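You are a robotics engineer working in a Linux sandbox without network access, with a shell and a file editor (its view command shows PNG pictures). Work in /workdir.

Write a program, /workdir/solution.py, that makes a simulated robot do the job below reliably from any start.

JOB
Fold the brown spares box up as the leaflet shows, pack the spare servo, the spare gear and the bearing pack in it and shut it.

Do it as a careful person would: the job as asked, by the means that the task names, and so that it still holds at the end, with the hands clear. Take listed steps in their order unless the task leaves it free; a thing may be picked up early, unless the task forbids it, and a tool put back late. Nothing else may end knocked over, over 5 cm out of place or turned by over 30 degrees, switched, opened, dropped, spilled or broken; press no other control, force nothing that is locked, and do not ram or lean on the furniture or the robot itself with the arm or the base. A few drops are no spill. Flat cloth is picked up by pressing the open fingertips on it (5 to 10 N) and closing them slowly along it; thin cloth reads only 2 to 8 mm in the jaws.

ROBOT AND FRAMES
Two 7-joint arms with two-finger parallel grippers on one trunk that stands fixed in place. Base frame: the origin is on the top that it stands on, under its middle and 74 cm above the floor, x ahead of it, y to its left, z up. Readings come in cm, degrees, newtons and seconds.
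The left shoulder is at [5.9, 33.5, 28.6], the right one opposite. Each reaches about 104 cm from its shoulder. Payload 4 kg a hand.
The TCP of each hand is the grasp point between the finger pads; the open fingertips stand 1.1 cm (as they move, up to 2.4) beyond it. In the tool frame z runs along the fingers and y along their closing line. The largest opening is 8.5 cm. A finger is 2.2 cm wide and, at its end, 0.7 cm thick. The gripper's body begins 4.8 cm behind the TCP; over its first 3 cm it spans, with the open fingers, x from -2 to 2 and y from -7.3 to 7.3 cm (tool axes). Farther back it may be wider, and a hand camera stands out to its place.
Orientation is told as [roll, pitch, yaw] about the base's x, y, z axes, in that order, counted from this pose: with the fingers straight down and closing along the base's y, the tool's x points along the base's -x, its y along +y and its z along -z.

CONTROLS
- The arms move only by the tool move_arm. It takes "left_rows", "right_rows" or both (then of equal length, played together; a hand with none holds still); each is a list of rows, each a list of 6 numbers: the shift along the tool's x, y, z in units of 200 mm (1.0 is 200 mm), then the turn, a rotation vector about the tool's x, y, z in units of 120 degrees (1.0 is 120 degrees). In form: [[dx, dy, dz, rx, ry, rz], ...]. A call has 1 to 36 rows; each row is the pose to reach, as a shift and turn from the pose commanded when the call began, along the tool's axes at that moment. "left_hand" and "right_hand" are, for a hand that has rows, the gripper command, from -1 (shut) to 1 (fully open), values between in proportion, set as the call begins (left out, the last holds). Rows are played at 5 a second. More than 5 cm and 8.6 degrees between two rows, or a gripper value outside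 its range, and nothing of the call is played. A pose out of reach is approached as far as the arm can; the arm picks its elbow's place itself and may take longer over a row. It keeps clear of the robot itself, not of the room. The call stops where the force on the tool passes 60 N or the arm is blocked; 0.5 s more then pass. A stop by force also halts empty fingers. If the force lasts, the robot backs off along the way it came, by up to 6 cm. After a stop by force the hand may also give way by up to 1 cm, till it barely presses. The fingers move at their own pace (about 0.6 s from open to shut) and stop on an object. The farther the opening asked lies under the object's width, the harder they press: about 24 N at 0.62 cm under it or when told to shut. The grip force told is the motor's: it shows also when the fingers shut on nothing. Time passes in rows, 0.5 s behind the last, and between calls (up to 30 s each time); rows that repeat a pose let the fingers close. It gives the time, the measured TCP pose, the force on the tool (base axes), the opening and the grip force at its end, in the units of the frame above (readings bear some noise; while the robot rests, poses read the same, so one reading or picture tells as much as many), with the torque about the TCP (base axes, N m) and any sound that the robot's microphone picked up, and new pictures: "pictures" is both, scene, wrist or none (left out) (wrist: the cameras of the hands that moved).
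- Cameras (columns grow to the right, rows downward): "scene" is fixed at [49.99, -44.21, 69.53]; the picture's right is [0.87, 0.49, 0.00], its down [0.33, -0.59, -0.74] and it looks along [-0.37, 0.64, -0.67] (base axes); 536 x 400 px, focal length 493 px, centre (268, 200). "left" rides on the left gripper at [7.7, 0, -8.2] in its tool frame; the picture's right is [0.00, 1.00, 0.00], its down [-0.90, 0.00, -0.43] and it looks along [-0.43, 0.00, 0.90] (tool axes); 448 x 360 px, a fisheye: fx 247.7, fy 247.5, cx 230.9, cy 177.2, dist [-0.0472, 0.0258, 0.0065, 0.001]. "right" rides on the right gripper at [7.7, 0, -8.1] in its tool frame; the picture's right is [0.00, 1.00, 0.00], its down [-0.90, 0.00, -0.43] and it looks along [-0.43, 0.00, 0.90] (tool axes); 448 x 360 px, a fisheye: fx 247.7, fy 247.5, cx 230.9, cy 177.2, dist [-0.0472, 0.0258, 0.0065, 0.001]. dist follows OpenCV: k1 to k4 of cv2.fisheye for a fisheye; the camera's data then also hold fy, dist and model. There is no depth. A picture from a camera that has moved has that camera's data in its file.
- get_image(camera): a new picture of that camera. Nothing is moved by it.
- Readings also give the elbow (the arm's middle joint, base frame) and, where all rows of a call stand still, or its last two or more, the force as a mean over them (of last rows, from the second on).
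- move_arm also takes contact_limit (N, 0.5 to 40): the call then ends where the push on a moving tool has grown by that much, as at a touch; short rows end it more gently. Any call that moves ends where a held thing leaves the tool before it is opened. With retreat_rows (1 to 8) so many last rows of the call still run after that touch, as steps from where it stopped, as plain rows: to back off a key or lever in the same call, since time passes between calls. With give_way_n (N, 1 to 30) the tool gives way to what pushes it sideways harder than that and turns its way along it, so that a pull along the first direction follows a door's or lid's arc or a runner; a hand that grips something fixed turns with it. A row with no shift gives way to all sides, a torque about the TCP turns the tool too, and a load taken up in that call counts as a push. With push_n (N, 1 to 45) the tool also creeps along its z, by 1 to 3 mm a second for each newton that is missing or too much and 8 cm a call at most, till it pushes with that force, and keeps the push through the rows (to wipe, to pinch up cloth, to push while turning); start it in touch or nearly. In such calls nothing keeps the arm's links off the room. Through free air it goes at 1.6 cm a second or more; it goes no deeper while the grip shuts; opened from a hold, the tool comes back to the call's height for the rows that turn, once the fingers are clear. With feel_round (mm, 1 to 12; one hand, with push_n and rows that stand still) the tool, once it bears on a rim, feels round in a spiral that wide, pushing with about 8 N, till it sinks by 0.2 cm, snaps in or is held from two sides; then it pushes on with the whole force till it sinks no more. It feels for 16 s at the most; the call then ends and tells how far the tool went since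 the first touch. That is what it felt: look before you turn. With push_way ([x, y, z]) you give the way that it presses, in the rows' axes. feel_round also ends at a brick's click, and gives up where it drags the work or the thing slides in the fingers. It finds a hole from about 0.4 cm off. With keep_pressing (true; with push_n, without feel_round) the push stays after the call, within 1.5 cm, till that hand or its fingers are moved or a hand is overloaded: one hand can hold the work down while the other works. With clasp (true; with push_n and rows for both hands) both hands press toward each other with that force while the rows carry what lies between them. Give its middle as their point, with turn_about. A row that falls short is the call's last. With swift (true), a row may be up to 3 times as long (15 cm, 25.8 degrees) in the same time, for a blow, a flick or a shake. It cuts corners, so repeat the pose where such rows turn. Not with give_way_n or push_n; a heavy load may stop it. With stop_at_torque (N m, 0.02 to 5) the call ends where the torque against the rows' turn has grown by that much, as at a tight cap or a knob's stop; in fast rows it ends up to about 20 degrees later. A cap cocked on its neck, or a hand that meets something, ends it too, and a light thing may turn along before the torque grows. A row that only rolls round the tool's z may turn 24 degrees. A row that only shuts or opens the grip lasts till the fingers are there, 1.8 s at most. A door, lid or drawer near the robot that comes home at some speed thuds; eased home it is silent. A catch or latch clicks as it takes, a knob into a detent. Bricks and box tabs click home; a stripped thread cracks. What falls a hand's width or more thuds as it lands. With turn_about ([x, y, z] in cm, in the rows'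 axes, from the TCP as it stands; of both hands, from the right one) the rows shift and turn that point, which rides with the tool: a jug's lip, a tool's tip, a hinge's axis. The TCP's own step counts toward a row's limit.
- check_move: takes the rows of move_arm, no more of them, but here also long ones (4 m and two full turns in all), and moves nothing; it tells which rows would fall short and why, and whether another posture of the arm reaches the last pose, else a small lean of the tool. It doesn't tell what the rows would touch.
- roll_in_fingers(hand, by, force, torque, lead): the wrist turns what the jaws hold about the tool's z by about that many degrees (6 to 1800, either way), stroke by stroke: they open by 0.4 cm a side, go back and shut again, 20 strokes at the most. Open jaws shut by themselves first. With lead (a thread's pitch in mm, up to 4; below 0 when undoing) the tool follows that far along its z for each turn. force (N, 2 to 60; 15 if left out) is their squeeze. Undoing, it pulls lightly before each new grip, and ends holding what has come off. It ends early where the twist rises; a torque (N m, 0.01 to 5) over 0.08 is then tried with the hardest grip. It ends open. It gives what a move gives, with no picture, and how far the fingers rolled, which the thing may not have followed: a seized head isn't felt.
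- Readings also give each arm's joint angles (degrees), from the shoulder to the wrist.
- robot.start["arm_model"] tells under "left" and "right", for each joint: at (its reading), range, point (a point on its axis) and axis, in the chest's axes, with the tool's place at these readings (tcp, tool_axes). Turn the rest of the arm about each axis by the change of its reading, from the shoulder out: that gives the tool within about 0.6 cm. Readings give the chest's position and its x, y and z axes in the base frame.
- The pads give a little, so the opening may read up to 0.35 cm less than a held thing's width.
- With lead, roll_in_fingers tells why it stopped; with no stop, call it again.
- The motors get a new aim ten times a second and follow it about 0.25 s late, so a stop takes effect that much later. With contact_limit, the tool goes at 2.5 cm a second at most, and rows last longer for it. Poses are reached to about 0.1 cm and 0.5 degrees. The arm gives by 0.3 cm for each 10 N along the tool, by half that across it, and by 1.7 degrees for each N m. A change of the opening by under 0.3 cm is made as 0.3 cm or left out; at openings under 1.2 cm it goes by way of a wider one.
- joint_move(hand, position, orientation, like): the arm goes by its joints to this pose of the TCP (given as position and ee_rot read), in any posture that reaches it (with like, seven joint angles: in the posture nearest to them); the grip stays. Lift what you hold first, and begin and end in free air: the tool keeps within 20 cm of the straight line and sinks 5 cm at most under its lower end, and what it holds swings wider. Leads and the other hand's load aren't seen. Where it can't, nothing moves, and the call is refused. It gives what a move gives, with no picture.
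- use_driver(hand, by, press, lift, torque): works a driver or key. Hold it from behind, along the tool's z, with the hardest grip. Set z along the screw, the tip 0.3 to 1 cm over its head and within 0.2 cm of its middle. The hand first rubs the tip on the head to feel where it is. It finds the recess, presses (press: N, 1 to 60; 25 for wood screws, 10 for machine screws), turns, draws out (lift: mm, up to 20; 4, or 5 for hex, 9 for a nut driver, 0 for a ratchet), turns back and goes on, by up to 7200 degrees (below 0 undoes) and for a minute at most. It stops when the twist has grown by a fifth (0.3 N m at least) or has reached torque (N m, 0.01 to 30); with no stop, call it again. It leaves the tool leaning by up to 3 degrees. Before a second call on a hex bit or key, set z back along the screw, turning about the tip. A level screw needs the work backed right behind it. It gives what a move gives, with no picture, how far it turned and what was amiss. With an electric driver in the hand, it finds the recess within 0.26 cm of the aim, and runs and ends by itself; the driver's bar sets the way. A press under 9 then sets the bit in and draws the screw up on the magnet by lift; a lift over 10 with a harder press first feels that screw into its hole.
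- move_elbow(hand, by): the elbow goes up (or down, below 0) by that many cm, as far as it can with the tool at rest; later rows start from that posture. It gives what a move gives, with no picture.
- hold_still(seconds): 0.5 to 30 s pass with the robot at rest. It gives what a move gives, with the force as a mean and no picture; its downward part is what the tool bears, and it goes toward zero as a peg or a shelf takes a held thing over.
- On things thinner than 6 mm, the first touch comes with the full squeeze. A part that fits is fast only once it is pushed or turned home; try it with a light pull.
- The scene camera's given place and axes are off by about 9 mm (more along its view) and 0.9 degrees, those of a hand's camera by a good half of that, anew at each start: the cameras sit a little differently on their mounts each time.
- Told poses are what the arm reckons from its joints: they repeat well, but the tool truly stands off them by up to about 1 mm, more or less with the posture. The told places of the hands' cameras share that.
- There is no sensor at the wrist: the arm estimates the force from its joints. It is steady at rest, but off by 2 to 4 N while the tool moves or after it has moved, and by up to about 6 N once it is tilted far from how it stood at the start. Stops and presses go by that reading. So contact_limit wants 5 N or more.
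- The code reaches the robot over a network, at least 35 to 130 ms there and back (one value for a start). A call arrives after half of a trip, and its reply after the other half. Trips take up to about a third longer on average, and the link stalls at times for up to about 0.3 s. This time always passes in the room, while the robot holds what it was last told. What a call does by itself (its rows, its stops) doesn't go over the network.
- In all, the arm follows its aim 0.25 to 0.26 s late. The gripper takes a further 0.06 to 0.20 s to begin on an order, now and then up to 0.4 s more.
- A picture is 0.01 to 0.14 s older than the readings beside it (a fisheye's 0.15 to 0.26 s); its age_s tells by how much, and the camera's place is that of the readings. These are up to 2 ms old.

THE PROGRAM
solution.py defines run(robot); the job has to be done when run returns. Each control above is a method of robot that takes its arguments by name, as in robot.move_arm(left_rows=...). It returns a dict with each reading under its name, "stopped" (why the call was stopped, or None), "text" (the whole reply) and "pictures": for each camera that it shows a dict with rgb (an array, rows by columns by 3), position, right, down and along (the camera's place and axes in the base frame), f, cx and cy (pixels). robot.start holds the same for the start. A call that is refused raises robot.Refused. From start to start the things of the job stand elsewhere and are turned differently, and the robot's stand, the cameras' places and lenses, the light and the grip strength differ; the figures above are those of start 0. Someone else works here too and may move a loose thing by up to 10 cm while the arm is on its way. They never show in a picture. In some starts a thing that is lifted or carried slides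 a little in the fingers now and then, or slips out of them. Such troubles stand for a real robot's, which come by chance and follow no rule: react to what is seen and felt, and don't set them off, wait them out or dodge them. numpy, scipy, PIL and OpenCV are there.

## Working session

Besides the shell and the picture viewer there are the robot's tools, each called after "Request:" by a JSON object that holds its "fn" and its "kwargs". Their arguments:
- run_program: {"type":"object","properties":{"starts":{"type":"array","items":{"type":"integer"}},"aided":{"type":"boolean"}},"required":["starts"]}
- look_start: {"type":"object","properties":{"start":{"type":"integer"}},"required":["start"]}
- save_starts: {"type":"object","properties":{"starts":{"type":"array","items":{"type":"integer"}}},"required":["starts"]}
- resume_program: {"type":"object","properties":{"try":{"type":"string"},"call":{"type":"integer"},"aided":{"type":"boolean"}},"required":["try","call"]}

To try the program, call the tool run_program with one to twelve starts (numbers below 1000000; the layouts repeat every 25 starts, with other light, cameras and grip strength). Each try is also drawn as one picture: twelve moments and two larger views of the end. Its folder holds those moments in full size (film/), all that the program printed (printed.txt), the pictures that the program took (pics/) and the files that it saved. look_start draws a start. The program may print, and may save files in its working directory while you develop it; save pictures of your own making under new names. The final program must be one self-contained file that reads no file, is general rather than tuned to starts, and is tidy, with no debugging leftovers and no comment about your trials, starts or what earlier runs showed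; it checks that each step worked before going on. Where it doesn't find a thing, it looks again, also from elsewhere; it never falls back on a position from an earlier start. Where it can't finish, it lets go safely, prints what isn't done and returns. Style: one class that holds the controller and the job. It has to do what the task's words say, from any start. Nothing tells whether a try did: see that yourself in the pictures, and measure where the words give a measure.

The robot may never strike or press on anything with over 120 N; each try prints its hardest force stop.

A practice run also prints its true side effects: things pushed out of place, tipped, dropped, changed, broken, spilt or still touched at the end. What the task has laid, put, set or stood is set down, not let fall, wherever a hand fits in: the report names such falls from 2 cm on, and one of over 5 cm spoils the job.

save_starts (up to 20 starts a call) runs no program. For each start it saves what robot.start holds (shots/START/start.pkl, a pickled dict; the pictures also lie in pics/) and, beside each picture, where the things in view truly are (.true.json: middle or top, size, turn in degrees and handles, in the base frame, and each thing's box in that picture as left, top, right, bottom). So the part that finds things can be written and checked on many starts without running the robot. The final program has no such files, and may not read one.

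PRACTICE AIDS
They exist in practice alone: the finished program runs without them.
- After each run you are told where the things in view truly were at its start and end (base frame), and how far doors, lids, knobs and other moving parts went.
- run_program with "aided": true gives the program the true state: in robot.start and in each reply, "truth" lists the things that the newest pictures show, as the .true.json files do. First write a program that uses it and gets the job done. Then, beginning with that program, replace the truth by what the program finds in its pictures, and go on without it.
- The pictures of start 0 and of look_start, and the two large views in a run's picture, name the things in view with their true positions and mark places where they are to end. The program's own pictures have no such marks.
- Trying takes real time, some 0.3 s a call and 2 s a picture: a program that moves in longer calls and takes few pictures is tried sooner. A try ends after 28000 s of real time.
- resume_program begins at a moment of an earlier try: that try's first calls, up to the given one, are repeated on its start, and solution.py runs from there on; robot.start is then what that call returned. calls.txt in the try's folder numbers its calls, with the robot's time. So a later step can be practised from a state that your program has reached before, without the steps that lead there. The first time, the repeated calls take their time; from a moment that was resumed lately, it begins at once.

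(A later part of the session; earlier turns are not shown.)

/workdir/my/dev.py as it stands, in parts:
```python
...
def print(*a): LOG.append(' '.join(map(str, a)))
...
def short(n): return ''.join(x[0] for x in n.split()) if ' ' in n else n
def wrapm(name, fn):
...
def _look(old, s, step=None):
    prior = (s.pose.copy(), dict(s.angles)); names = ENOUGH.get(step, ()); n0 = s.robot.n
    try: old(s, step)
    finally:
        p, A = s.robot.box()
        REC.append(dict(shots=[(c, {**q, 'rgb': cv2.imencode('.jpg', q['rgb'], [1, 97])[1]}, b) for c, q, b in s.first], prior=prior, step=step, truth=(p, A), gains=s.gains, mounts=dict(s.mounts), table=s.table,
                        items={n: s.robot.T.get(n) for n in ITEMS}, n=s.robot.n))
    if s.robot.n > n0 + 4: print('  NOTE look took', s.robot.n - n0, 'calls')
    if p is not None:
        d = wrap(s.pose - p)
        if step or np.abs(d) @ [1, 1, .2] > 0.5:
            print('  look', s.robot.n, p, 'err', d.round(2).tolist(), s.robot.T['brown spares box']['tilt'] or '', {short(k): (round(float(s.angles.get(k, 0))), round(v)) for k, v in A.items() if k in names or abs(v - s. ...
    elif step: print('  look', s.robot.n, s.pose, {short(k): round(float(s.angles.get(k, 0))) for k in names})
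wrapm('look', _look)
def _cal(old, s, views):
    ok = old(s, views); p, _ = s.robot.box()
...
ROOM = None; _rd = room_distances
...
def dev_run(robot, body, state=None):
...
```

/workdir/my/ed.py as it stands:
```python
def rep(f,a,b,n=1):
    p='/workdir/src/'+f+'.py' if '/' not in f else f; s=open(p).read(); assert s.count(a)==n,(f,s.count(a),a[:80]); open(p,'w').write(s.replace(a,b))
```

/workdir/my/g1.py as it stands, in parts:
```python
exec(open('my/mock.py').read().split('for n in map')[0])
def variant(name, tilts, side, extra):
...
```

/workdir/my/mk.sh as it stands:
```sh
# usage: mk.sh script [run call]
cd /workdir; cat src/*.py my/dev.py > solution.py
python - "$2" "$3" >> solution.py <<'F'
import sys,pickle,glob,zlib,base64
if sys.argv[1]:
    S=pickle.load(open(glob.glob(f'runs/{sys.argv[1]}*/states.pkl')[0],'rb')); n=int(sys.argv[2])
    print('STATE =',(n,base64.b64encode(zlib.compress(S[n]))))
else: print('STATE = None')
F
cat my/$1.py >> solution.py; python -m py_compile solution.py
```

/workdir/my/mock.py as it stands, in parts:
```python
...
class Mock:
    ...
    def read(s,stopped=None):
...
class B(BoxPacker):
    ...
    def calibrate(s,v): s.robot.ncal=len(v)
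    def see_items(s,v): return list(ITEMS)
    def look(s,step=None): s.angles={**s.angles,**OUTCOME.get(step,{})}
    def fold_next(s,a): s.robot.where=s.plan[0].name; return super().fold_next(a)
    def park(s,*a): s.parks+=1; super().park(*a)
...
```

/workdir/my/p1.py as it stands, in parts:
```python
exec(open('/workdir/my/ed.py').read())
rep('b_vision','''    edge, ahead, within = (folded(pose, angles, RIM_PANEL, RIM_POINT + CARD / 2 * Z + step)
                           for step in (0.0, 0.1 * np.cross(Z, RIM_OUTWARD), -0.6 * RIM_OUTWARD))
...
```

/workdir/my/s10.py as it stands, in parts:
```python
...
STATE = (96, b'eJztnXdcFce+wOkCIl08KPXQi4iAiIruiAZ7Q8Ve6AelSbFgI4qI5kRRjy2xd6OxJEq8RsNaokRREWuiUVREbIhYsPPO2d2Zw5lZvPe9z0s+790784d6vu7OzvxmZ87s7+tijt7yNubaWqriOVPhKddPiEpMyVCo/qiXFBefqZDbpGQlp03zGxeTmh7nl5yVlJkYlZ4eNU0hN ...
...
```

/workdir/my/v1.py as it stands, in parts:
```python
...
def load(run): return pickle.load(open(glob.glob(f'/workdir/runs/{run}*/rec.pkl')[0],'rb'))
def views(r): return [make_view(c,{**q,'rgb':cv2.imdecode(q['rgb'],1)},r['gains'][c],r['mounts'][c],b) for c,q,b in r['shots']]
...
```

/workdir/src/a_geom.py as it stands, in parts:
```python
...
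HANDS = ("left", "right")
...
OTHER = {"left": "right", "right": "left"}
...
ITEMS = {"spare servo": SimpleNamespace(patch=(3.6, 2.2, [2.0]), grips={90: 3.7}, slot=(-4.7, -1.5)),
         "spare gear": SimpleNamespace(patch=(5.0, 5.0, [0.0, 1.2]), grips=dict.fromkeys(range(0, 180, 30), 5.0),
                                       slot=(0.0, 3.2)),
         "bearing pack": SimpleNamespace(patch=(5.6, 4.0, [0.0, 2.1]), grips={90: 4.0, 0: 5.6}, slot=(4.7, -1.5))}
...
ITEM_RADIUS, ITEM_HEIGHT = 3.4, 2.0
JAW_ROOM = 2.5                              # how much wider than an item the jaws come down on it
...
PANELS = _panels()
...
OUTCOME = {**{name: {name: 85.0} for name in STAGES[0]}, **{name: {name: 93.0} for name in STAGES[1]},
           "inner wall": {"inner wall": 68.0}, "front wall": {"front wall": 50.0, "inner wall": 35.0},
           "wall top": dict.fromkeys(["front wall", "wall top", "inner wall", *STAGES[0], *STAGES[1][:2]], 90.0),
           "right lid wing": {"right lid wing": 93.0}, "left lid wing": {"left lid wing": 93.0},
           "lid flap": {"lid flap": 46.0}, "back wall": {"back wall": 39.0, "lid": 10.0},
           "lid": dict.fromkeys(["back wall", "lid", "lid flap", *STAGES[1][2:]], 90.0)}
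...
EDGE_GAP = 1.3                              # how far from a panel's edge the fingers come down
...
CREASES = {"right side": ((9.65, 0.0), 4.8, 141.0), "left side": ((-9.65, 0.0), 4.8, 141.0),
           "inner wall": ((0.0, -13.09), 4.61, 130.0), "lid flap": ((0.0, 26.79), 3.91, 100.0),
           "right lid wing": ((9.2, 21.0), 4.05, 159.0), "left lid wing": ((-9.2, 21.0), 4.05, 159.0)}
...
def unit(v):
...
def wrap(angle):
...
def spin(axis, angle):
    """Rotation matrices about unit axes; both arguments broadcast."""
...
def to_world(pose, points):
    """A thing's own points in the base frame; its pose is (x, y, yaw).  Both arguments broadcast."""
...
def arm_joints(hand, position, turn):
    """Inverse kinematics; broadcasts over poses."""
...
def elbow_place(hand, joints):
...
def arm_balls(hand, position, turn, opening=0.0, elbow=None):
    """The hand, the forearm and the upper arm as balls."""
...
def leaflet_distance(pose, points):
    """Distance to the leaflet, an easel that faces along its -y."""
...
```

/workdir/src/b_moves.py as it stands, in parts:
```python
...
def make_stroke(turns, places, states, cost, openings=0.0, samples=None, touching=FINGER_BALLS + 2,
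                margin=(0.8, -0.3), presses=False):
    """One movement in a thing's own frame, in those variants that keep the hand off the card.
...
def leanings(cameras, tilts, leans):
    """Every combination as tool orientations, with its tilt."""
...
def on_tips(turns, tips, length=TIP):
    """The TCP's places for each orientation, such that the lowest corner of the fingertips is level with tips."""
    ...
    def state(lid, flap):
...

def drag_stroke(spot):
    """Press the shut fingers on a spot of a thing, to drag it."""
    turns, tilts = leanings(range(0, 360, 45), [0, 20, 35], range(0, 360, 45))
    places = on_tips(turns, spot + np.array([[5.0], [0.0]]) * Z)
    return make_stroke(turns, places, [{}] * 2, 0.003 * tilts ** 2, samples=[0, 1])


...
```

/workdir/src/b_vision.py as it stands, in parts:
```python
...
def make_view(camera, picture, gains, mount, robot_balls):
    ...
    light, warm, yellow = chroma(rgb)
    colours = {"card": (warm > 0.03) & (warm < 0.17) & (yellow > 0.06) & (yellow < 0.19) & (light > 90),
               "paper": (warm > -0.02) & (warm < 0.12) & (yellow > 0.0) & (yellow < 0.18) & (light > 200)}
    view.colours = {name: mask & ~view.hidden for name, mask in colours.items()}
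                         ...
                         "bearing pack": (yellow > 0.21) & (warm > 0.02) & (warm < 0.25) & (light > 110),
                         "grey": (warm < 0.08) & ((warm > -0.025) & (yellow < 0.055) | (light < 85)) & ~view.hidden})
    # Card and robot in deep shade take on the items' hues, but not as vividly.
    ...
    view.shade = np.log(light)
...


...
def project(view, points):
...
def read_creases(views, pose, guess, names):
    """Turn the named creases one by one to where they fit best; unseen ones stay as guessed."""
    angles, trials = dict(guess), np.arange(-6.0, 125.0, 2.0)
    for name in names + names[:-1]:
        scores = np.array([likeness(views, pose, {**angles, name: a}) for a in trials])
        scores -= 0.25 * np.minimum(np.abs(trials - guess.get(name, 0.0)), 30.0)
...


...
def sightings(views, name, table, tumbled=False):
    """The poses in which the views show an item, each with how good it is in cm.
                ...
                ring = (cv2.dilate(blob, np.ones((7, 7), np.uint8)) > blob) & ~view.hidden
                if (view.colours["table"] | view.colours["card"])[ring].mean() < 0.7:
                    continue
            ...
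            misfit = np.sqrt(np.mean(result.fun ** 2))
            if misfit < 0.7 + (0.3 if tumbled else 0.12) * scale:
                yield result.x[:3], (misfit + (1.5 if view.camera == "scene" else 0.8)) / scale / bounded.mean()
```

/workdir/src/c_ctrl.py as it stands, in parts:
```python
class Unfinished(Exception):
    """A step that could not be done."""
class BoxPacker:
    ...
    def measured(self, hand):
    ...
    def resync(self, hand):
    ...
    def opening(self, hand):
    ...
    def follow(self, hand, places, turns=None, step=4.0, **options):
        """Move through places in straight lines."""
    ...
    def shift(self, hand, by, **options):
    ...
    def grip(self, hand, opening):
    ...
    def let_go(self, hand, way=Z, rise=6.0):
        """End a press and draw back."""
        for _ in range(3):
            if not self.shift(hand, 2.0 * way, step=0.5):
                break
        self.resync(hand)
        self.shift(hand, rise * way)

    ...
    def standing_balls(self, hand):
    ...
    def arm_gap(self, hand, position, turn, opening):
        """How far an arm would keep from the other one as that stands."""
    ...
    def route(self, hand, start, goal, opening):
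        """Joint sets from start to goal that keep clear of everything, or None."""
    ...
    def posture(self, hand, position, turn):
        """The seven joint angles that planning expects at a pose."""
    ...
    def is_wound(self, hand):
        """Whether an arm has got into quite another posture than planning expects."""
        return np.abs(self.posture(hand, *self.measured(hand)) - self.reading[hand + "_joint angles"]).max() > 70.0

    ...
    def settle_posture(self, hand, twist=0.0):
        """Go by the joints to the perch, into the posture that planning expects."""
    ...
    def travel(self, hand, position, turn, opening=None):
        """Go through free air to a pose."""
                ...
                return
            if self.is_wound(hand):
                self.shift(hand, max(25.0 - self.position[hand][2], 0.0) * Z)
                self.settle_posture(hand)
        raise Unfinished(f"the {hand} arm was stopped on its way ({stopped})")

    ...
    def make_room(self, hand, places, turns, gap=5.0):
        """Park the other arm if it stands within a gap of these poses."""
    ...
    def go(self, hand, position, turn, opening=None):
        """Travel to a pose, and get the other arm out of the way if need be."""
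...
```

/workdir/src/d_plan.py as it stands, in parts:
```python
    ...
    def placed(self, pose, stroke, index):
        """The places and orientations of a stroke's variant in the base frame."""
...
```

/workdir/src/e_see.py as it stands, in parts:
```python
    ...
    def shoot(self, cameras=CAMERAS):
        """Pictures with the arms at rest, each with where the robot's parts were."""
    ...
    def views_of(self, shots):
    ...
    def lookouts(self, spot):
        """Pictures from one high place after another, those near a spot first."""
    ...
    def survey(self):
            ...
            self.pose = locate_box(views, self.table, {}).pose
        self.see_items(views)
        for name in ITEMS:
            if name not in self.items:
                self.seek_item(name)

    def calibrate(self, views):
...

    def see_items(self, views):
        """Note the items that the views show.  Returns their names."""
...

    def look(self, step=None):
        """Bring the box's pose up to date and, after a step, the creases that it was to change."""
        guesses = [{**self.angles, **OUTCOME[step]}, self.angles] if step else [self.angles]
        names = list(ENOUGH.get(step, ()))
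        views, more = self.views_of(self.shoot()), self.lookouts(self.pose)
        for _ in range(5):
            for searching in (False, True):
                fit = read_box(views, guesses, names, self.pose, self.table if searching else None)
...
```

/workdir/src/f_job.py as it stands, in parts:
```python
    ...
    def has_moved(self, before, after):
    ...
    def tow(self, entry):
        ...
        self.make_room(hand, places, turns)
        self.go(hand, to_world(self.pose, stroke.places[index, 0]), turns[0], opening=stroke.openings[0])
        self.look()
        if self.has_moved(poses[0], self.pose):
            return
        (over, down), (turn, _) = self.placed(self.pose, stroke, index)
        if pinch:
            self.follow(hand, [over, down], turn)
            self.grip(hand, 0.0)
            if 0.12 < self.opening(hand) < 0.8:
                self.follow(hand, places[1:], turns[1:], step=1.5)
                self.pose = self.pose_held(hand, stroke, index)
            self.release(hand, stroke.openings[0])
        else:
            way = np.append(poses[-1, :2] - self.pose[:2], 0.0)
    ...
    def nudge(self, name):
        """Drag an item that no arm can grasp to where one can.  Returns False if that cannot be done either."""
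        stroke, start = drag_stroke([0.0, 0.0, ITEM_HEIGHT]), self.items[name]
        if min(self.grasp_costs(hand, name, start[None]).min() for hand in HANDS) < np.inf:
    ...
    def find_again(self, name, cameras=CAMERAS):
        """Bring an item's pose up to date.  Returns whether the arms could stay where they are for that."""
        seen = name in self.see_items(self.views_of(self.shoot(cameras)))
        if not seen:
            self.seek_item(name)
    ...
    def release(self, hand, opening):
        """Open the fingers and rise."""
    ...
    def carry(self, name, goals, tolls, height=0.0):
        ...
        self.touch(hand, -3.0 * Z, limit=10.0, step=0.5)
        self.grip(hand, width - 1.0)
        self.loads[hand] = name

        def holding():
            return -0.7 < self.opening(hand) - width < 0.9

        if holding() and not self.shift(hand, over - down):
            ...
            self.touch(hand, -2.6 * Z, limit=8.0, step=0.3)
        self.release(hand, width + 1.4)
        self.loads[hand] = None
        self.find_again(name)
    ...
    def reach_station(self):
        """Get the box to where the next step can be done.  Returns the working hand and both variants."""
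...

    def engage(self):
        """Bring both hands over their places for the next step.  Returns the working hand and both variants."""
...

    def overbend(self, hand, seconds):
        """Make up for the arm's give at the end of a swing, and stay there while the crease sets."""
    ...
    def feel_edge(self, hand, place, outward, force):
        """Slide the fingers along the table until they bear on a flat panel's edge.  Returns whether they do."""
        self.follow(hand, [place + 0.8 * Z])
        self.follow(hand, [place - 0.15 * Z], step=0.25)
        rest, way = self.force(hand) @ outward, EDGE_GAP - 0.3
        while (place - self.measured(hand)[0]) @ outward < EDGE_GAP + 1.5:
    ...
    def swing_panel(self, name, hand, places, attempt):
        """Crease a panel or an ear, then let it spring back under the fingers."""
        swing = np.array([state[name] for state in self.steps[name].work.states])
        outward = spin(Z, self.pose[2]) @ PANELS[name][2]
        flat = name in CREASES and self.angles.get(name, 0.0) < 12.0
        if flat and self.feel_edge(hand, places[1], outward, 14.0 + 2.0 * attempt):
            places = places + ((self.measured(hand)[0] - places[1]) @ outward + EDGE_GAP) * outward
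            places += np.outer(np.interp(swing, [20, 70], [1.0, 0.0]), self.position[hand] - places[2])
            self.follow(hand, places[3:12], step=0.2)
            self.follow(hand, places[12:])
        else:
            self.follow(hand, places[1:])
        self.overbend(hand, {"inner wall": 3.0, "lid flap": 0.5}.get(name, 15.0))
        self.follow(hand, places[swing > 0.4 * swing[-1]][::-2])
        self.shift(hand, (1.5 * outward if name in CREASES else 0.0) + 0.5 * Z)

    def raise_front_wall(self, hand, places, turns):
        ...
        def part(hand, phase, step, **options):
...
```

```bash
cd /workdir && cat > my/v16.py <<'E'
exec(open('/workdir/my/v1.py').read().split("if __name__")[0])
ims=[]
for run,n,cam,at in [('085_start9',17,'right',(22,-60.8)),('085_start12',44,'scene',(27.6,-49.3)),('089_start40',38,'right',(24.8,-49.8)),('085_start6',336,'right',(30.1,-33.9)),('085_start9',-1,None,None),('081_start5',-1,None,None),('081_start7',-1,None,None),('085_start6',-1,None,None)]:
    for r in load(run)[::2]:
        if n>0 and r['n']!=n: continue
        V=views(r); T=r['items']['spare servo']; hit=False
        for v,(c,q,b) in zip(V,r['shots']):
            if n>0 and c!=cam: continue
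            if n<0:
                ps=[p for p,d in sightings([v],'spare servo',r['table'],True) if 1.5<np.linalg.norm(p[:2]-T['centre'][:2])<3]
                if not ps or c=='scene': continue
                at=ps[0][:2]
            x,y=project(v,np.array([*at,1.0])).astype(int)+60
            im=cv2.copyMakeBorder(cv2.imdecode(q['rgb'],1)[...,::-1],60,60,60,60,0); m=np.pad(v.colours['grey']|v.colours['spare servo'],60); h=np.pad(v.hidden,60)
            a=im[y-50:y+50,x-50:x+50].copy(); b2=a.copy(); b2[m[y-50:y+50,x-50:x+50]]=(255,0,255); b2[h[y-50:y+50,x-50:x+50]]//=2
            ims.append(cv2.resize(np.hstack([a,b2]),None,fx=2,fy=2)); hit=True; break
        if hit: break
while len(ims)%4: ims.append(ims[0]*0)
cv2.imwrite('my/m.png',np.vstack([np.hstack(ims[i:i+4]) for i in range(0,len(ims),4)]))
E
python my/v16.py; cat /tmp/bash_jobs.1000/3912f0ffad63/stdout | tail -n +31 | cut -c1-500
```

```text
(no output)
```

View /workdir/my/m.png

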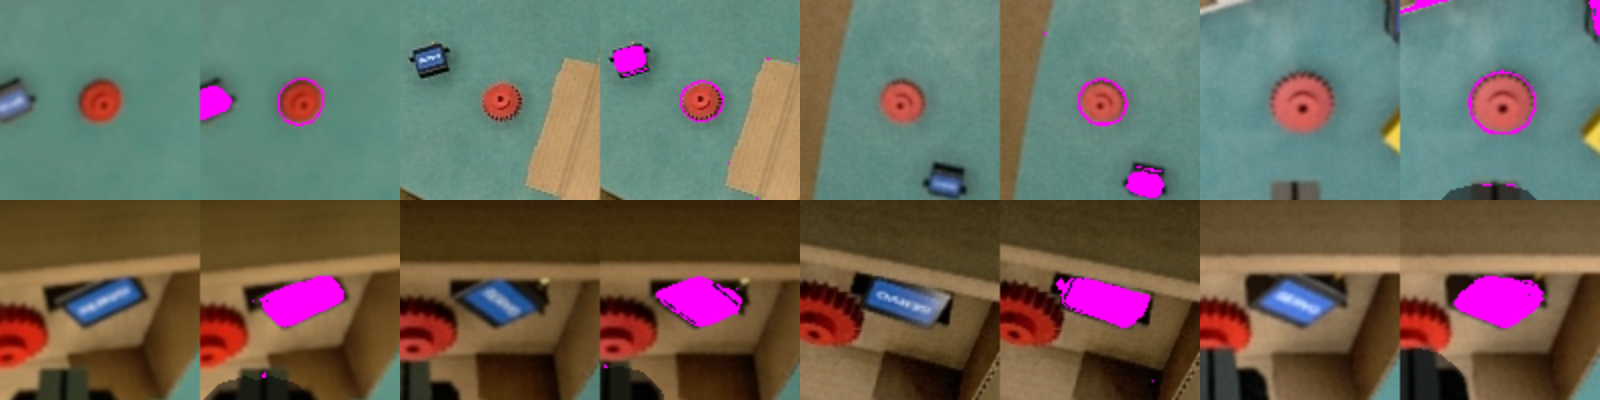

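```bash
cd /workdir && python - <<'E'
exec(open('/workdir/my/ed.py').read())
rep('b_vision','| (light < 85)) & ~view.hidden})','| (light < 125)) & ~view.hidden})')
rep('b_vision','''                if (view.colours["table"] | view.colours["card"])[ring].mean() < 0.7:''','''                if (view.colours["table"] | view.colours["card"])[ring].mean() < 0.7 or colour[blob > 0].mean() < 0.7:''')
E
python my/v15.py 085_start9 085_start12 089_start40 089_start36 081_start5 081_start7 081_start10 081_start16 085_start6 085_start13 2>&1 | cut -c1-300 | head -50;  cat /tmp/bash_jobs.1000/3912f0ffad63/stdout | tail -n +31 | cut -c1-500
```

```text
  false 085_start9 247 scene [-26.7   1.5  76.5] 1.13
085_start9 (0.2,22,d0.46) (2.3,-18,d0.32) misss
085_start12 (0.3,-5,d0.40) (0.2,1,d0.26) (1.9,-30,d0.34)
089_start40 (0.2,-7,d0.35) (0.4,7,d0.24) (0.2,4,d0.31)
089_start36 (0.2,3,d0.28) (0.2,4,d0.29) (0.2,4,d0.29) (0.3,-0,d0.19) (0.2,2,d0.39)
081_start5 (0.5,-6,d0.33) (1.8,21,d0.32)
081_start7 (0.1,-0,d0.25) (0.3,-1,d0.26) (1.6,10,d0.33) misss
  false 081_start10 105 scene [ 45.9 -86.5 104. ] 1.43
  false 081_start10 330 scene [ 47.  -89.6 115.7] 2.1
  false 081_start10 364 scene [29.5 28.5 46.7] 1.44
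  false 081_start10 364 scene [ 46.8 -89.2 115.1] 2.0
  false 081_start10 672 scene [ 32.9 -15.2 286.9] 1.37
081_start10 (0.3,-4,d0.22) (0.8,-63,d0.42) (0.3,8,d0.25) (1.6,-29,d0.37)
081_start16 (1.8,-21,d0.32) misss
085_start6 (0.4,-15,d0.25) (0.3,0,d0.30) (1.8,12,d0.31)
085_start13 (0.6,2,d0.24) (0.9,81,d0.46) (0.1,3,d0.22)
```

```bash
cd /workdir && python - <<'E'
exec(open('/workdir/my/ed.py').read())
rep('b_vision','''            if misfit < 0.7 + (0.3 if tumbled else 0.12) * scale:
                yield result.x[:3], (misfit + (1.5 if view.camera == "scene" else 0.8)) / scale / bounded.mean()
''','''            doubt = (misfit + (1.5 if view.camera == "scene" else 0.8)) / scale / max(bounded.mean(), 0.1)
            if doubt < 0.8 if tumbled else misfit < 0.7 + 0.12 * scale:
                yield result.x[:3], doubt
''')
s=open('src/e_see.py').read()
a=s.index('    def see_items(self, views):'); b=s.index('    def look(self, step=None):')
s=s[:a]+'''    def see_item(self, name, views, sought=False):
        """Note where the views show an item; one that is sought may have tumbled.  Returns whether they show it."""
        found, old = list(sightings(views, name, self.table)), self.items.get(name)
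        if sought and not found:
            found = list(sightings(views, name, self.table, tumbled=True))
        if not found:
            return False
        near = [(pose, doubt) for pose, doubt in found if old is not None and np.linalg.norm(pose[:2] - old[:2]) < 12.0]
        pose, doubt = min(near or found, key=lambda sighting: sighting[1])
        if old is None or sought or doubt < 0.25 or np.linalg.norm(pose[:2] - old[:2]) > 1.0 + 3.0 * doubt:
            yaw = 0.0 if old is None else old[2]
            pose[2] = 0.0 if name == "spare gear" else yaw + wrap(2 * (pose[2] - yaw)) / 2
            self.items[name] = pose
        return True

    def seek_item(self, name):
        """Look for an item from other places."""
        for shots in self.lookouts(self.items.get(name, np.zeros(3))):
            if self.see_item(name, self.views_of(shots), sought=name in self.items):
                return
        raise Unfinished(f"the {name} was not found")

'''+s[b:]
open('src/e_see.py','w').write(s)
rep('e_see','''        self.see_items(views)
        for name in ITEMS:
            if name not in self.items:
                self.seek_item(name)
''','''        for name in ITEMS:
            if not self.see_item(name, views):
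                self.seek_item(name)
''')
rep('e_see','''        """Bring the box's pose up to date and, after a step, the creases that it was to change."""
''','''        """Bring the box's pose up to date and, after a step, the creases that it was to change.

        Returns whether the arms could stay where they are for that.
        """
''')
rep('e_see','''        for _ in range(5):
            for searching in (False, True):''','''        for peeks in range(5):
            for searching in (False, True):''')
rep('e_see','''                    self.see_items(views)
                    return
''','''                    for name in ITEMS:
                        self.see_item(name, views)
                    return not peeks
''')
rep('f_job','''        seen = name in self.see_items(self.views_of(self.shoot(cameras)))
''','''        seen = self.see_item(name, self.views_of(self.shoot(cameras)), sought=True)
''')
rep('f_job','''        self.go(hand, to_world(self.pose, stroke.places[index, 0]), turns[0], opening=stroke.openings[0])
        self.look()
        if self.has_moved(poses[0], self.pose):
            return
        (over, down), (turn, _) = self.placed(self.pose, stroke, index)
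''','''        self.go(hand, to_world(self.pose, stroke.places[index, 0]), turns[0], opening=stroke.openings[0])
        stayed = self.look()
        if self.has_moved(poses[0], self.pose):
            return
        (over, down), (turn, _) = self.placed(self.pose, stroke, index)
        if not stayed:
            self.make_room(hand, places, turns)
            self.go(hand, over, turn, opening=stroke.openings[0])
''')
s=open('src/f_job.py').read()
a=s.index('    def engage(self):'); b=s.index('    def overbend(self')
s=s[:a]+'''    def bring_hands(self, hand, i, k):
        """Bring both hands over their places for the next step.  Returns whether they got there."""
        step = self.steps[self.plan[0].name]
        moves = [(arm, *(part[0] for part in self.placed(self.pose, stroke, index)), stroke.openings[0])
                 for arm, stroke, index in ((OTHER[hand], step.hold, k), (hand, step.work, i))]
        if self.arm_gap(*moves[0]) < 2.0:
            moves.reverse()
        try:
            self.go(*moves[0])
            self.travel(*moves[1])
        except Unfinished:
            for arm in HANDS:
                self.park(arm)
            return False
        return True

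    def engage(self):
        """Get the box and both hands ready for the next step.  Returns the working hand and both variants."""
        for _ in range(4):
            choice = self.reach_station()
            if self.bring_hands(*choice):
                before, stayed = self.pose, self.look()
                if not self.has_moved(before, self.pose) and (stayed or self.bring_hands(*choice)):
                    return choice
        raise Unfinished("the hands could not be brought to the box")

'''+s[b:]
open('src/f_job.py','w').write(s)
rep('f_job','''        self.grip(hand, width - 1.0)
        self.loads[hand] = name

        def holding():
            return -0.7 < self.opening(hand) - width < 0.9
''','''        self.grip(hand, 0.0)
        self.loads[hand] = name

        def holding():
            return 1.2 < self.opening(hand) < width + JAW_ROOM - 0.4
''')
rep('f_job','''        self.release(hand, width + 1.4)
''','''        self.release(hand, max(self.opening(hand), width) + 1.4)
''')
rep('b_moves','''def drag_stroke(spot):
    """Press the shut fingers on a spot of a thing, to drag it."""
    turns, tilts = leanings(range(0, 360, 45), [0, 20, 35], range(0, 360, 45))
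    places = on_tips(turns, spot + np.array([[5.0], [0.0]]) * Z)
    return make_stroke(turns, places, [{}] * 2, 0.003 * tilts ** 2, samples=[0, 1])
''','''def drag_stroke(spot, offset=0.0):
    """Press the shut fingers on a spot of a thing to drag it; leaning fingers may stand off the spot by an offset."""
    turns, tilts = leanings(range(0, 360, 45), [0, 20, 35], range(0, 360, 45))
    places = on_tips(turns, spot + np.array([[5.0], [0.0]]) * Z) - offset * unit(turns[:, None, :, 2] * [1, 1, 0]) * (tilts > 0)[:, None, None]
    return make_stroke(turns, places, [{}] * 2, 0.003 * tilts ** 2, samples=[0, 1])
''')
rep('f_job','drag_stroke([0.0, 0.0, ITEM_HEIGHT])','drag_stroke([0.0, 0.0, ITEM_HEIGHT], 1.3)')
s=open('my/dev.py').read()
s=s.replace("    try: old(s, step)\n    finally:","    try: stayed = old(s, step)\n    finally:").replace("{short(k): round(float(s.angles.get(k, 0))) for k in names})\n","{short(k): round(float(s.angles.get(k, 0))) for k in names})\n    return stayed\n")
open('my/dev.py','w').write(s)
s=open('my/mock.py').read()
s=s.replace("def see_items(s,v): return list(ITEMS)","def see_item(s,*a,**k): return True").replace("s.angles={**s.angles,**OUTCOME.get(step,{})}","s.angles={**s.angles,**OUTCOME.get(step,{})}; return True")
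open('my/mock.py','w').write(s)
E
grep -n "see_items" src/*.py my/dev.py; grep -n "keep(s)" my/dev.py; python - <<'E'
import pickle
print(list(pickle.load(open('/workdir/runs/089_start45/states.pkl','rb'))))
E
cat /tmp/bash_jobs.1000/3912f0ffad63/stdout | tail -n +31 | cut -c1-500
```

```text
81:def keep(s):
84:    keep(s); print(f'== {s.robot.n + getattr(s, "n0", 0)} {s.plan[0].name} t={s.reading["t"]:.0f}'); r = old(s, attempt)
93:    keep(s); print(f'== {s.robot.n + getattr(s, "n0", 0)} pack {name}'); return old(s, name)
[]
```

```bash
cd /workdir && cat > my/y2.py <<'E'
def body(s):
    for h in HANDS: s.resync(h); _print(h, s.is_wound(h), s.reading[h + '_joint angles'])
    for h in HANDS: s.park(h)
    for h in HANDS: _print(h, s.is_wound(h), s.position[h], s.reading[h + '_joint angles'])
    _print(*LOG, sep='\n')
def run(robot): dev_run(robot, body, STATE)
E
sh my/mk.sh y2 089_start44 310
```

```text
(no output)
```

Request:
{"fn": "resume_program", "kwargs": {"try": "089_start44", "call": 316}}

```text
start 44: the program ran to its end; ended at 604 s after 10 calls; force stops 0; side effects: none; picture: runs/091_start44/film.png
truly, at the start (base frame, cm): brown spares box middle [12.1, 14.6, 0.2], turned -4.0 degrees; spare servo middle [23.1, -25.3, 1.0], turned -91.0 degrees; brown spares box inside top [12.1, 14.8, 0.3], turned -4.0 degrees; spare gear middle [16.0, -18.2, 1.0], turned 5.0 degrees; bearing pack middle [30.1, 54.3, 1.1], turned -180.0 degrees; brown spares box right front ear middle [23.5, 3.6, 0.2], turned to -0.0 degrees (shut 90.0, open 0.0); brown spares box right side middle [24.1, 13.8, 0.2], turned to 0.0 degrees (shut 90.0, open 0.0); brown spares box right back ear middle [24.8, 23.8, 0.2], turned to 0.0 degrees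 (shut 90.0, open 0.0); brown spares box front wall middle [11.5, 4.5, 0.2], turned to -0.0 degrees (shut 90.0, open 0.0); brown spares box wall top middle [11.3, 1.8, 0.2], turned to -0.0 degrees (shut 90.0, open 0.0); brown spares box inner wall middle [11.1, -0.9, 0.2], turned to 0.0 degrees (shut 90.0, open 0.0); brown spares box back wall middle [12.7, 24.6, 0.2], turned to -0.0 degrees (shut 90.0, open 0.0); brown spares box right lid wing middle [24.4, 33.8, 0.2], turned to 0.0 degrees (shut 90.0, open 0.0); brown spares box lid flap middle [13.9, 43.3, 0.2], turned to 0.0 degrees (shut 90.0, open 0.0); brown spares box left front ear middle [-0.6, 5.1, 0.2], turned to -0.0 degrees (shut 90.0, open 0.0)
truly, at the end (base frame, cm): brown spares box middle [28.7, 2.6, 0.2], turned -4.0 degrees; spare servo middle [1.9, -14.8, 1.0], turned -120.0 degrees; brown spares box inside top [28.7, 2.8, 0.3], turned -4.0 degrees; bearing pack middle [30.1, 54.3, 1.1], turned -180.0 degrees; brown spares box lid flap middle [30.6, 31.3, 0.2], turned to -0.0 degrees (shut 90.0, open 0.0); brown spares box lid middle [30.0, 22.2, 0.2], turned to 0.1 degrees (shut 90.0, open 0.0); brown spares box left lid wing middle [19.0, 23.2, 0.2], turned to 0.1 degrees (shut 90.0, open 0.0); brown spares box right lid wing middle [41.0, 21.8, 0.2], turned to 0.1 degrees (shut 90.0, open 0.0)
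truly, parts that move: brown spares box right front ear turns from 90 (shut) to 0 (open) degrees: -0 at the start, -39.3 to -0 on the way, -39.3 at the end; brown spares box right side turns from 90 (shut) to 0 (open) degrees: 0 at the start, 0 to 89.7 on the way, 89.7 at the end; brown spares box right back ear turns from 90 (shut) to 0 (open) degrees: 0 at the start, -39 to 0 on the way, -39 at the end; brown spares box front wall turns from 90 (shut) to 0 (open) degrees: -0 at the start, -0 to 0.1 on the way, 0.1 at the end; brown spares box wall top turns from 90 (shut) to 0 (open) degrees: -0 at the start, -0 to -0 on the way, -0 at the end; brown spares box inner wall turns from 90 (shut) to 0 (open) degrees: 0 at the start, 0 to 0 on the way, -0 at the end; brown spares box back wall turns from 90 (shut) to 0 (open) degrees: -0 at the start, -0.1 to -0 on the way, -0.1 at the end; brown spares box right lid wing turns from 90 (shut) to 0 (open) degrees: 0 at the start, 0 to 0.1 on the way, 0.1 at the end
left False [16.0, 24.1, -3.0, 133.1, -47.1, 24.8, -32.1]
right True [125.6, 43.5, 96.5, 119.0, -31.4, 61.6, -175.2]
left False [30.5 53.6 30. ] [-20.7, 2.5, 21.0, 105.6, -1.2, 72.2, 2.4]
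right False [ 45.5 -47.4  30. ] [4.3, 17.0, 32.9, 90.0, -9.2, 75.5, 10.0]
    4 SHORT right hand out of reach, approached as far as the arm can: row 1 (row 1: the arm would meet the robot's body; short by 1.3 cm and 7.0 degrees)
FINISHED
```

```bash
cd /workdir && cat /tmp/bash_jobs.1000/3912f0ffad63/stdout | tail -n +31 | cut -c1-520; cat > my/y1.py <<'E'
def body(s):
    leaf = ROOM[0]; _print('leaflet', leaf)
    for h in HANDS:
        p, R = s.measured(h); B = s.standing_balls(h)
        g = leaflet_distance(leaf, B[0]) - B[1]; M = arm_balls(h, p, R); gm = leaflet_distance(leaf, M[0]) - M[1]
        _print(h, p, 'z', R[:, 2].round(2).tolist(), 'j', s.reading[h + '_joint angles'], 'model', arm_joints(h, p, R), 'elbow', s.reading[h + '_elbow'], elbow_place(h, arm_joints(h, p, R)), 'gap', g[-10:], 'model', gm[-10:])
    s.robot.get_image(camera='scene')
def run(robot): dev_run(robot, body, STATE)
E
sh my/mk.sh y1 089_start36 722
```

```text
inner wall ok: [52, 75, 92, 102, 122, 124, 129, 134, 137, 144, 161, 190]  failed: [('t3', 334, 73, 4, 106, 72)]
front wall ok: [180, 251, 339, 404, 408, 429, 450, 482, 494, 537, 542, 546, 725]  failed: []
wall top ok: [13, 67, 81, 114, 223, 232, 315, 392, 432, 525, 588, 809]  failed: [('t8', 354, 75, 42, 41, 78), ('36', 677, 16, 38, -93, 18), ('36', 722, 53, 57, -138, 48), ('40', 452, 36, 32, -72, 36), ('40', 513, 52, 24, -100, 56), ('40', 554, 5, 14, -90, 4), ('40', 595, 8, 14, -82, 8)]
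right lid wing ok: [-3, 6, 8, 11, 18, 23, 42, 64, 104, 147]  failed: [('16', 541, 0, 0, -51, -2)]
left lid wing ok: [17, 35, 36, 43, 61, 65, 72, 92, 97, 174]  failed: []
lid flap ok: [57, 77, 77, 83, 87, 95, 103, 123, 151, 167]  failed: [('11', 531, 0, 0, -111, 0), ('11', 566, -2, 0, -110, 2), ('11', 599, -2, 0, -111, 0), ('11', 633, 0, 0, -103, -2)]
back wall ok: [563, 596, 721, 722, 773, 800, 834, 906, 945, 1019]  failed: []
lid ok: [795, 853, 869, 879, 995, 1042, 1081, 1184, 1195]  failed: []
```

Request:
{"fn": "resume_program", "kwargs": {"try": "089_start36", "call": 727}}

```text
start 36: the program ran to its end; ended at 1271 s after 1 calls; force stops 6, the hardest at 68 N; side effects: box leaflet is still touched; picture: runs/092_start36/film.png
truly, at the start (base frame, cm): brown spares box middle [8.7, 15.9, 0.2], turned -171.0 degrees; spare servo middle [32.0, 42.5, 1.0], turned 50.0 degrees; brown spares box inside top [8.7, 15.7, 0.3], turned -171.0 degrees; spare gear middle [22.0, 40.2, 1.0], turned 1.0 degrees; bearing pack middle [13.0, -21.7, 1.1], turned 163.0 degrees; box leaflet middle [43.5, 1.6, 13.3], turned -103.0 degrees; brown spares box left back ear middle [22.1, 7.8, 0.2], turned to 0.0 degrees (shut 90.0, open 0.0); brown spares box left lid wing middle [22.7, -2.1, 0.2], turned to 0.0 degrees (shut 90.0, open 0.0); brown spares box left side middle [20.6, 17.7, 0.2], turned to 0.0 degrees (shut 90.0, open 0.0); brown spares box back wall middle [10.2, 5.9, 0.2], turned to -0.0 degrees (shut 90.0, open 0.0); brown spares box left front ear middle [19.0, 27.8, 0.2], turned to -0.0 degrees (shut 90.0, open 0.0); brown spares box lid middle [11.7, -3.5, 0.2], turned to 0.0 degrees (shut 90.0, open 0.0)
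truly, at the end (base frame, cm): brown spares box middle [23.9, 25.3, 0.2], turned -21.0 degrees; spare servo middle [50.1, 62.0, 1.0], turned 118.0 degrees; brown spares box inside top [24.0, 25.5, 0.3], turned -21.0 degrees; spare gear middle [50.0, -30.0, 1.0], turned -59.0 degrees; bearing pack middle [22.0, -22.1, 1.1], turned 120.0 degrees; brown spares box inner wall middle [20.4, 16.5, 6.9], turned to 58.2 degrees (shut 90.0, open 0.0); brown spares box wall top middle [20.1, 15.6, 4.5], turned to 1.5 degrees (shut 90.0, open 0.0); brown spares box front wall middle [20.6, 17.0, 2.2], turned to 57.4 degrees (shut 90.0, open 0.0); brown spares box right front ear middle [31.0, 12.1, 2.5], turned to -36.8 degrees (shut 90.0, open 0.0); brown spares box right side middle [32.9, 21.8, 2.6], turned to 88.2 degrees (shut 90.0, open 0.0); brown spares box left front ear middle [9.6, 20.7, 2.5], turned to -40.6 degrees (shut 90.0, open 0.0); brown spares box left side middle [14.8, 28.9, 2.6], turned to 88.3 degrees (shut 90.0, open 0.0); brown spares box right back ear middle [33.1, 29.4, 2.6], turned to 93.0 degrees (shut 90.0, open 0.0); box leaflet middle [44.0, 2.0, 13.3], turned -105.0 degrees; brown spares box left back ear middle [20.0, 34.5, 2.6], turned to 94.7 degrees (shut 90.0, open 0.0); brown spares box back wall middle [27.6, 34.7, 0.2], turned to 0.2 degrees (shut 90.0, open 0.0)
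truly, parts that move: brown spares box left back ear turns from 90 (shut) to 0 (open) degrees: 0 at the start, -70.9 to 160.2 on the way, 94.7 at the end; brown spares box left lid wing turns from 90 (shut) to 0 (open) degrees: 0 at the start, 0 to 0.2 on the way, 0.2 at the end; brown spares box left side turns from 90 (shut) to 0 (open) degrees: 0 at the start, 0 to 158.4 on the way, 88.3 at the end; brown spares box back wall turns from 90 (shut) to 0 (open) degrees: -0 at the start, -2 to 2.8 on the way, 0.2 at the end; brown spares box left front ear turns from 90 (shut) to 0 (open) degrees: -0 at the start, -71.8 to -0 on the way, -40.6 at the end; brown spares box lid turns from 90 (shut) to 0 (open) degrees: 0 at the start, -0.3 to 1.5 on the way, -0.2 at the end; brown spares box inner wall turns from 90 (shut) to 0 (open) degrees: 0 at the start, 0 to 118.5 on the way, 58.2 at the end; brown spares box wall top turns from 90 (shut) to 0 (open) degrees: -0 at the start, -1.9 to 11.9 on the way, 1.5 at the end
leaflet [  44.    2. -102.]
left [13.3 74.4 30. ] z [0.0, 0.0, -1.0] j [-61.3, 16.4, 25.5, 89.6, -7.4, 75.4, 7.9] model [80.2 16.  88.9 -0.2 74.9  0.3] elbow [11.31, 44.0, 68.89] [ 8.  44.4 69. ] gap [69.4 66.8 63.9 61.3 59.3 56.5 54.2 51.1 48.1 45.1] model [69.4 67.3 64.9 62.9 61.5 59.4 56.6 53.1 49.6 46.1]
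right [22.9 12.5 15.5] z [-0.27, 0.12, -0.96] j [24.6, 84.8, -111.7, 90.8, 73.5, 97.8, 175.3] model [ 58.9  33.7  92.3  20.2  57.7 112. ] elbow [44.6, -16.9, 32.99] [ 18.  -13.   63.6] gap [20.6 16.9 12.5  8.1  4.1  0.5  3.3  8.6 14.2 19.9] model [20.6 24.6 27.8 31.1 34.4 36.5 35.6 34.3 33.3 32.8]
FINISHED
```

```bash
cd /workdir && cat /tmp/bash_jobs.1000/3912f0ffad63/stdout | grep -E "^(right|left) (side|front|back)" | cut -c1-520; python - <<'E'
exec(open('/workdir/my/ed.py').read())
rep('c_ctrl','''            if self.is_wound(hand):
                self.shift(hand, max(25.0 - self.position[hand][2], 0.0) * Z)
                self.settle_posture(hand)
''','')
rep('c_ctrl','''        for _ in range(3):
            joints = self.route(''','''        for _ in range(3):
            if self.is_wound(hand):
                self.shift(hand, max(25.0 - self.position[hand][2], 0.0) * Z)
                self.settle_posture(hand)
            joints = self.route(''')
rep('c_ctrl','.max() > 70.0','.max() > 110.0')
s=open('my/dev.py').read()
s+='''def _settle(old, s, hand, twist=None):
    if twist is None: print('  NOTE unwind', s.robot.n, hand, s.reading[hand + '_joint angles'], s.posture(hand, *s.measured(hand)))
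    old(s, hand, twist or 0.0)
wrapm('settle_posture', _settle)
'''
open('my/dev.py','w').write(s)
E
```

```text
right side ok: [-9, 2, 12, 26, 40, 48, 51, 52, 55, 65, 77, 108, 137, 142, 166, 236]  failed: []
left side ok: [-3, 1, 2, 15, 40, 47, 83, 85, 88, 94, 108, 128, 131, 155, 189, 195, 197, 272, 274]  failed: [('10', 124, 0, 0, -172, 4), ('t6', 131, 73, 71, 44, 70)]
right front ear ok: [-27, 13, 13, 29, 32, 34, 41, 50, 50, 51, 56, 56, 81]  failed: [('36', 316, 74, -22, -4, 58), ('36', 358, 94, -21, -11, -28), ('40', 187, 56, 55, -38, 54), ('42', 377, 0, -38, -11, 0)]
left front ear ok: [22, 31, 33, 33, 34, 44, 45, 48, 50, 61, 63, 67]  failed: [('36', 256, 98, -39, 13, 98), ('40', 331, 98, -35, -22, -42), ('42', 595, 114, -31, 21, 116)]
right back ear ok: [-23, 5, 10, 15, 16, 22, 23, 24, 31, 37, 44, 45, 54]  failed: [('36', 486, -7, -7, -37, -8), ('40', 257, 94, -40, -4, -44), ('44', 310, 90, -39, -15, -40)]
left back ear ok: [16, 39, 41, 41, 42, 43, 44, 45, 48, 49, 54, 59, 59]  failed: [('42', 798, -1, -31, -49, -34), ('42', 850, -2, -31, -52, -36), ('42', 924, -2, -31, -10, -38), ('43', 335, -11, -3, -11, -10)]
```

```bash
cd /workdir && python - <<'E'
exec(open('/workdir/my/ed.py').read())
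rep('b_vision','''    angles, trials = dict(guess), np.arange(-6.0, 125.0, 2.0)
    for name in names + names[:-1]:
''','''    angles = dict(guess)
    for name in names + names[:-1]:
        trials = np.arange(-44.0 if "ear" in name else -6.0, 125.0, 2.0)
''')
rep('f_job','''        """Crease a panel or an ear, then let it spring back under the fingers."""
        swing = np.array([state[name] for state in self.steps[name].work.states])
        outward = spin(Z, self.pose[2]) @ PANELS[name][2]
        flat = name in CREASES and self.angles.get(name, 0.0) < 12.0
        if flat and self.feel_edge(hand, places[1], outward, 14.0 + 2.0 * attempt):
            places = places + ((self.measured(hand)[0] - places[1]) @ outward + EDGE_GAP) * outward
            places += np.outer(np.interp(swing, [20, 70], [1.0, 0.0]), self.position[hand] - places[2])
            self.follow(hand, places[3:12], step=0.2)
            self.follow(hand, places[12:])
        else:
            self.follow(hand, places[1:])
        self.overbend(hand, {"inner wall": 3.0, "lid flap": 0.5}.get(name, 15.0))
        self.follow(hand, places[swing > 0.4 * swing[-1]][::-2])
        self.shift(hand, (1.5 * outward if name in CREASES else 0.0) + 0.5 * Z)
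''','''        """Crease a panel or an ear, then let it spring back under the fingers.  Returns whether it was swung."""
        swing = np.array([state[name] for state in self.steps[name].work.states])
        outward = spin(Z, self.pose[2]) @ PANELS[name][2]
        if self.follow(hand, [places[1] + 0.8 * Z * (name in CREASES)], contact_limit=12.0):
            return False
        if name in CREASES and self.angles.get(name, 0.0) < 12.0:
            if not self.feel_edge(hand, places[1], outward, 14.0 + 2.0 * attempt):
                return False
            places = places + ((self.measured(hand)[0] - places[1]) @ outward + EDGE_GAP) * outward
            places += np.outer(np.interp(swing, [20, 70], [1.0, 0.0]), self.position[hand] - places[2])
            stopped = self.follow(hand, places[3:12], step=0.2) or self.follow(hand, places[12:])
        else:
            stopped = self.follow(hand, places[1:])
        if stopped and np.linalg.norm(self.position[hand] - places[-1]) > 2.0:
            return False
        self.overbend(hand, {"inner wall": 3.0, "lid flap": 0.5}.get(name, 15.0))
        self.follow(hand, places[swing > 0.4 * swing[-1]][::-2])
        self.shift(hand, (1.5 * outward if name in CREASES else 0.0) + 0.5 * Z)
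        return True
''')
rep('f_job','''        self.follow(hand, [place + 0.8 * Z])
        self.follow(hand, [place - 0.15 * Z], step=0.25)
''','''        self.follow(hand, [place - 0.15 * Z], step=0.25)
''')
E
grep -h "edge" runs/08[159]*/log.txt | awk '{print $2, $3}' | sort | uniq -c | sort -k2,2 -k3,3n | awk '{printf "%s:%s(%s) ", $2,$3,$1}' | cut -c1-1500; echo; grep -h -B3 -A3 "edge False" runs/08[159]*/log.txt | cut -c1-200 | head -40
```

```text
False:-1.87(2) False:-1.7(1) False:-1.59(1) False:-1.55(1) False:1.09(1) True:-0.68(1) True:-0.56(1) True:-0.55(1) True:-0.36(1) True:-0.33(1) True:-0.32(1) True:-0.31(1) True:-0.3(2) True:-0.29(1) True:-0.28(1) True:-0.27(1) True:-0.25(1) True:-0.24(4) True:-0.23(3) True:-0.19(2) True:-0.18(1) True:-0.17(1) True:-0.16(1) True:-0.15(1) True:-0.14(2) True:-0.13(2) True:-0.12(1) True:-0.11(5) True:-0.1(3) True:-0.09(1) True:-0.08(3) True:-0.07(3) True:-0.06(3) True:-0.05(1) True:-0.04(2) True:-0.03(1) True:-0.02(3) True:-0.01(1) True:0.0(1) True:0.01(4) True:0.02(3) True:0.04(1) True:0.05(1) True:0.06(1) True:0.08(1) True:0.09(1) True:0.11(3) True:0.13(1) True:0.16(1) True:0.24(1) 

  hold [0.05, 0.01] [ 1.5 -9.7 36.7] 
    112 STOP stopped in row 4 (left hand): the arm was blocked (arm near the other arm); the commanded pose is now the measured one
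    113 STOP stopped in row 3 (left hand): the arm was blocked (arm near the other arm); the commanded pose is now the measured one
  edge False 1.09 lag 0.0 z 0.17 F -0.7 1.2 NOTE
    114 STOP stopped in row 2 (left hand): the arm was blocked (arm near the other arm); the commanded pose is now the measured one
    116 STOP stopped in row 3 (left hand): the arm was blocked (arm near the other arm); the commanded pose is now the measured one
  look 124 [  12.6   -5.9 -178. ] err [0.02, -0.01, 0.19]  {'ls': (0, 0)}
--
  by left x 1.0 -0.0 0.0 z 0.0 0.0 -1.0 hold -4.5 19.6 2.6 z 0.0 0.6 -0.8
    518 STOP stopped in row 8 (right hand): the arm was blocked (hand on something outside); the commanded pose is now the measured one
  hold [-0.27, 0.55] [ 1.2 -0.2  1. ] 
  edge False -1.55 lag 0.35 z -0.02 F 5.6 4.4 NOTE
  look 541 [ 33.4  25.7 -60. ] err [-0.11, -0.15, 0.32]  {'rlw': (3, 0)}
  FAILED right lid wing
== 541 right lid wing t=861
--
  by left x 0.0 1.0 0.0 z 0.0 0.0 -1.0 hold -0.0 15.1 2.6 z 0.0 0.6 -0.8
    511 STOP stopped in row 8 (right hand): the arm was blocked (hand on something outside); the commanded pose is now the measured one
  hold [-0.11, 0.74] [-0.8  0.9  4.5] 
  edge False -1.87 lag 0.08 z -0.03 F 2.9 0.8 NOTE
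  look 531 [ 29.7  36.4 -22. ] err [0.0, 0.13, 0.17]  {'lf': (0, 0)}
  FAILED lid flap
== 531 lid flap t=924
--
  by left x 0.0 1.0 0.0 z 0.0 0.0 -1.0 hold 3.0 16.6 3.0 z 0.0 0.6 -0.8
    546 STOP stopped in row 8 (right hand): the arm was blocked; the commanded pose is now the measured one
  hold [-0.12, 0.87] [ 1.6 -0.7  3.5] 
  edge False -1.7 lag 0.17 z -0.01 F 5.4 1.7 NOTE
  look 566 [ 29.8  35.5 -21. ] err [-0.02, 0.07, 0.44]  {'lf': (-2, 0)}
  FAILED lid flap
== 566 lid flap t=973
--
  by left x 0.0 1.0 0.0 z 0.2 -0.0 -1.0 hold -0.0 15.1 3.0 z 0.0 0.6 -0.8
    580 STOP stopped in row 8 (right hand): the arm was blocked; the commanded pose is now the measured one
  hold [-0.1, 0.63] [-3.2  0.6  3.8] 
  edge False -1.59 lag 0.11 z -0.08 F 3.9 0.4 NOTE
  look 599 [ 29.4  34.6 -20. ] err [0.08, 0.06, -0.3]  {'lf': (-2, 0)}
  FAILED lid flap
== 599 lid flap t=1015
--
```

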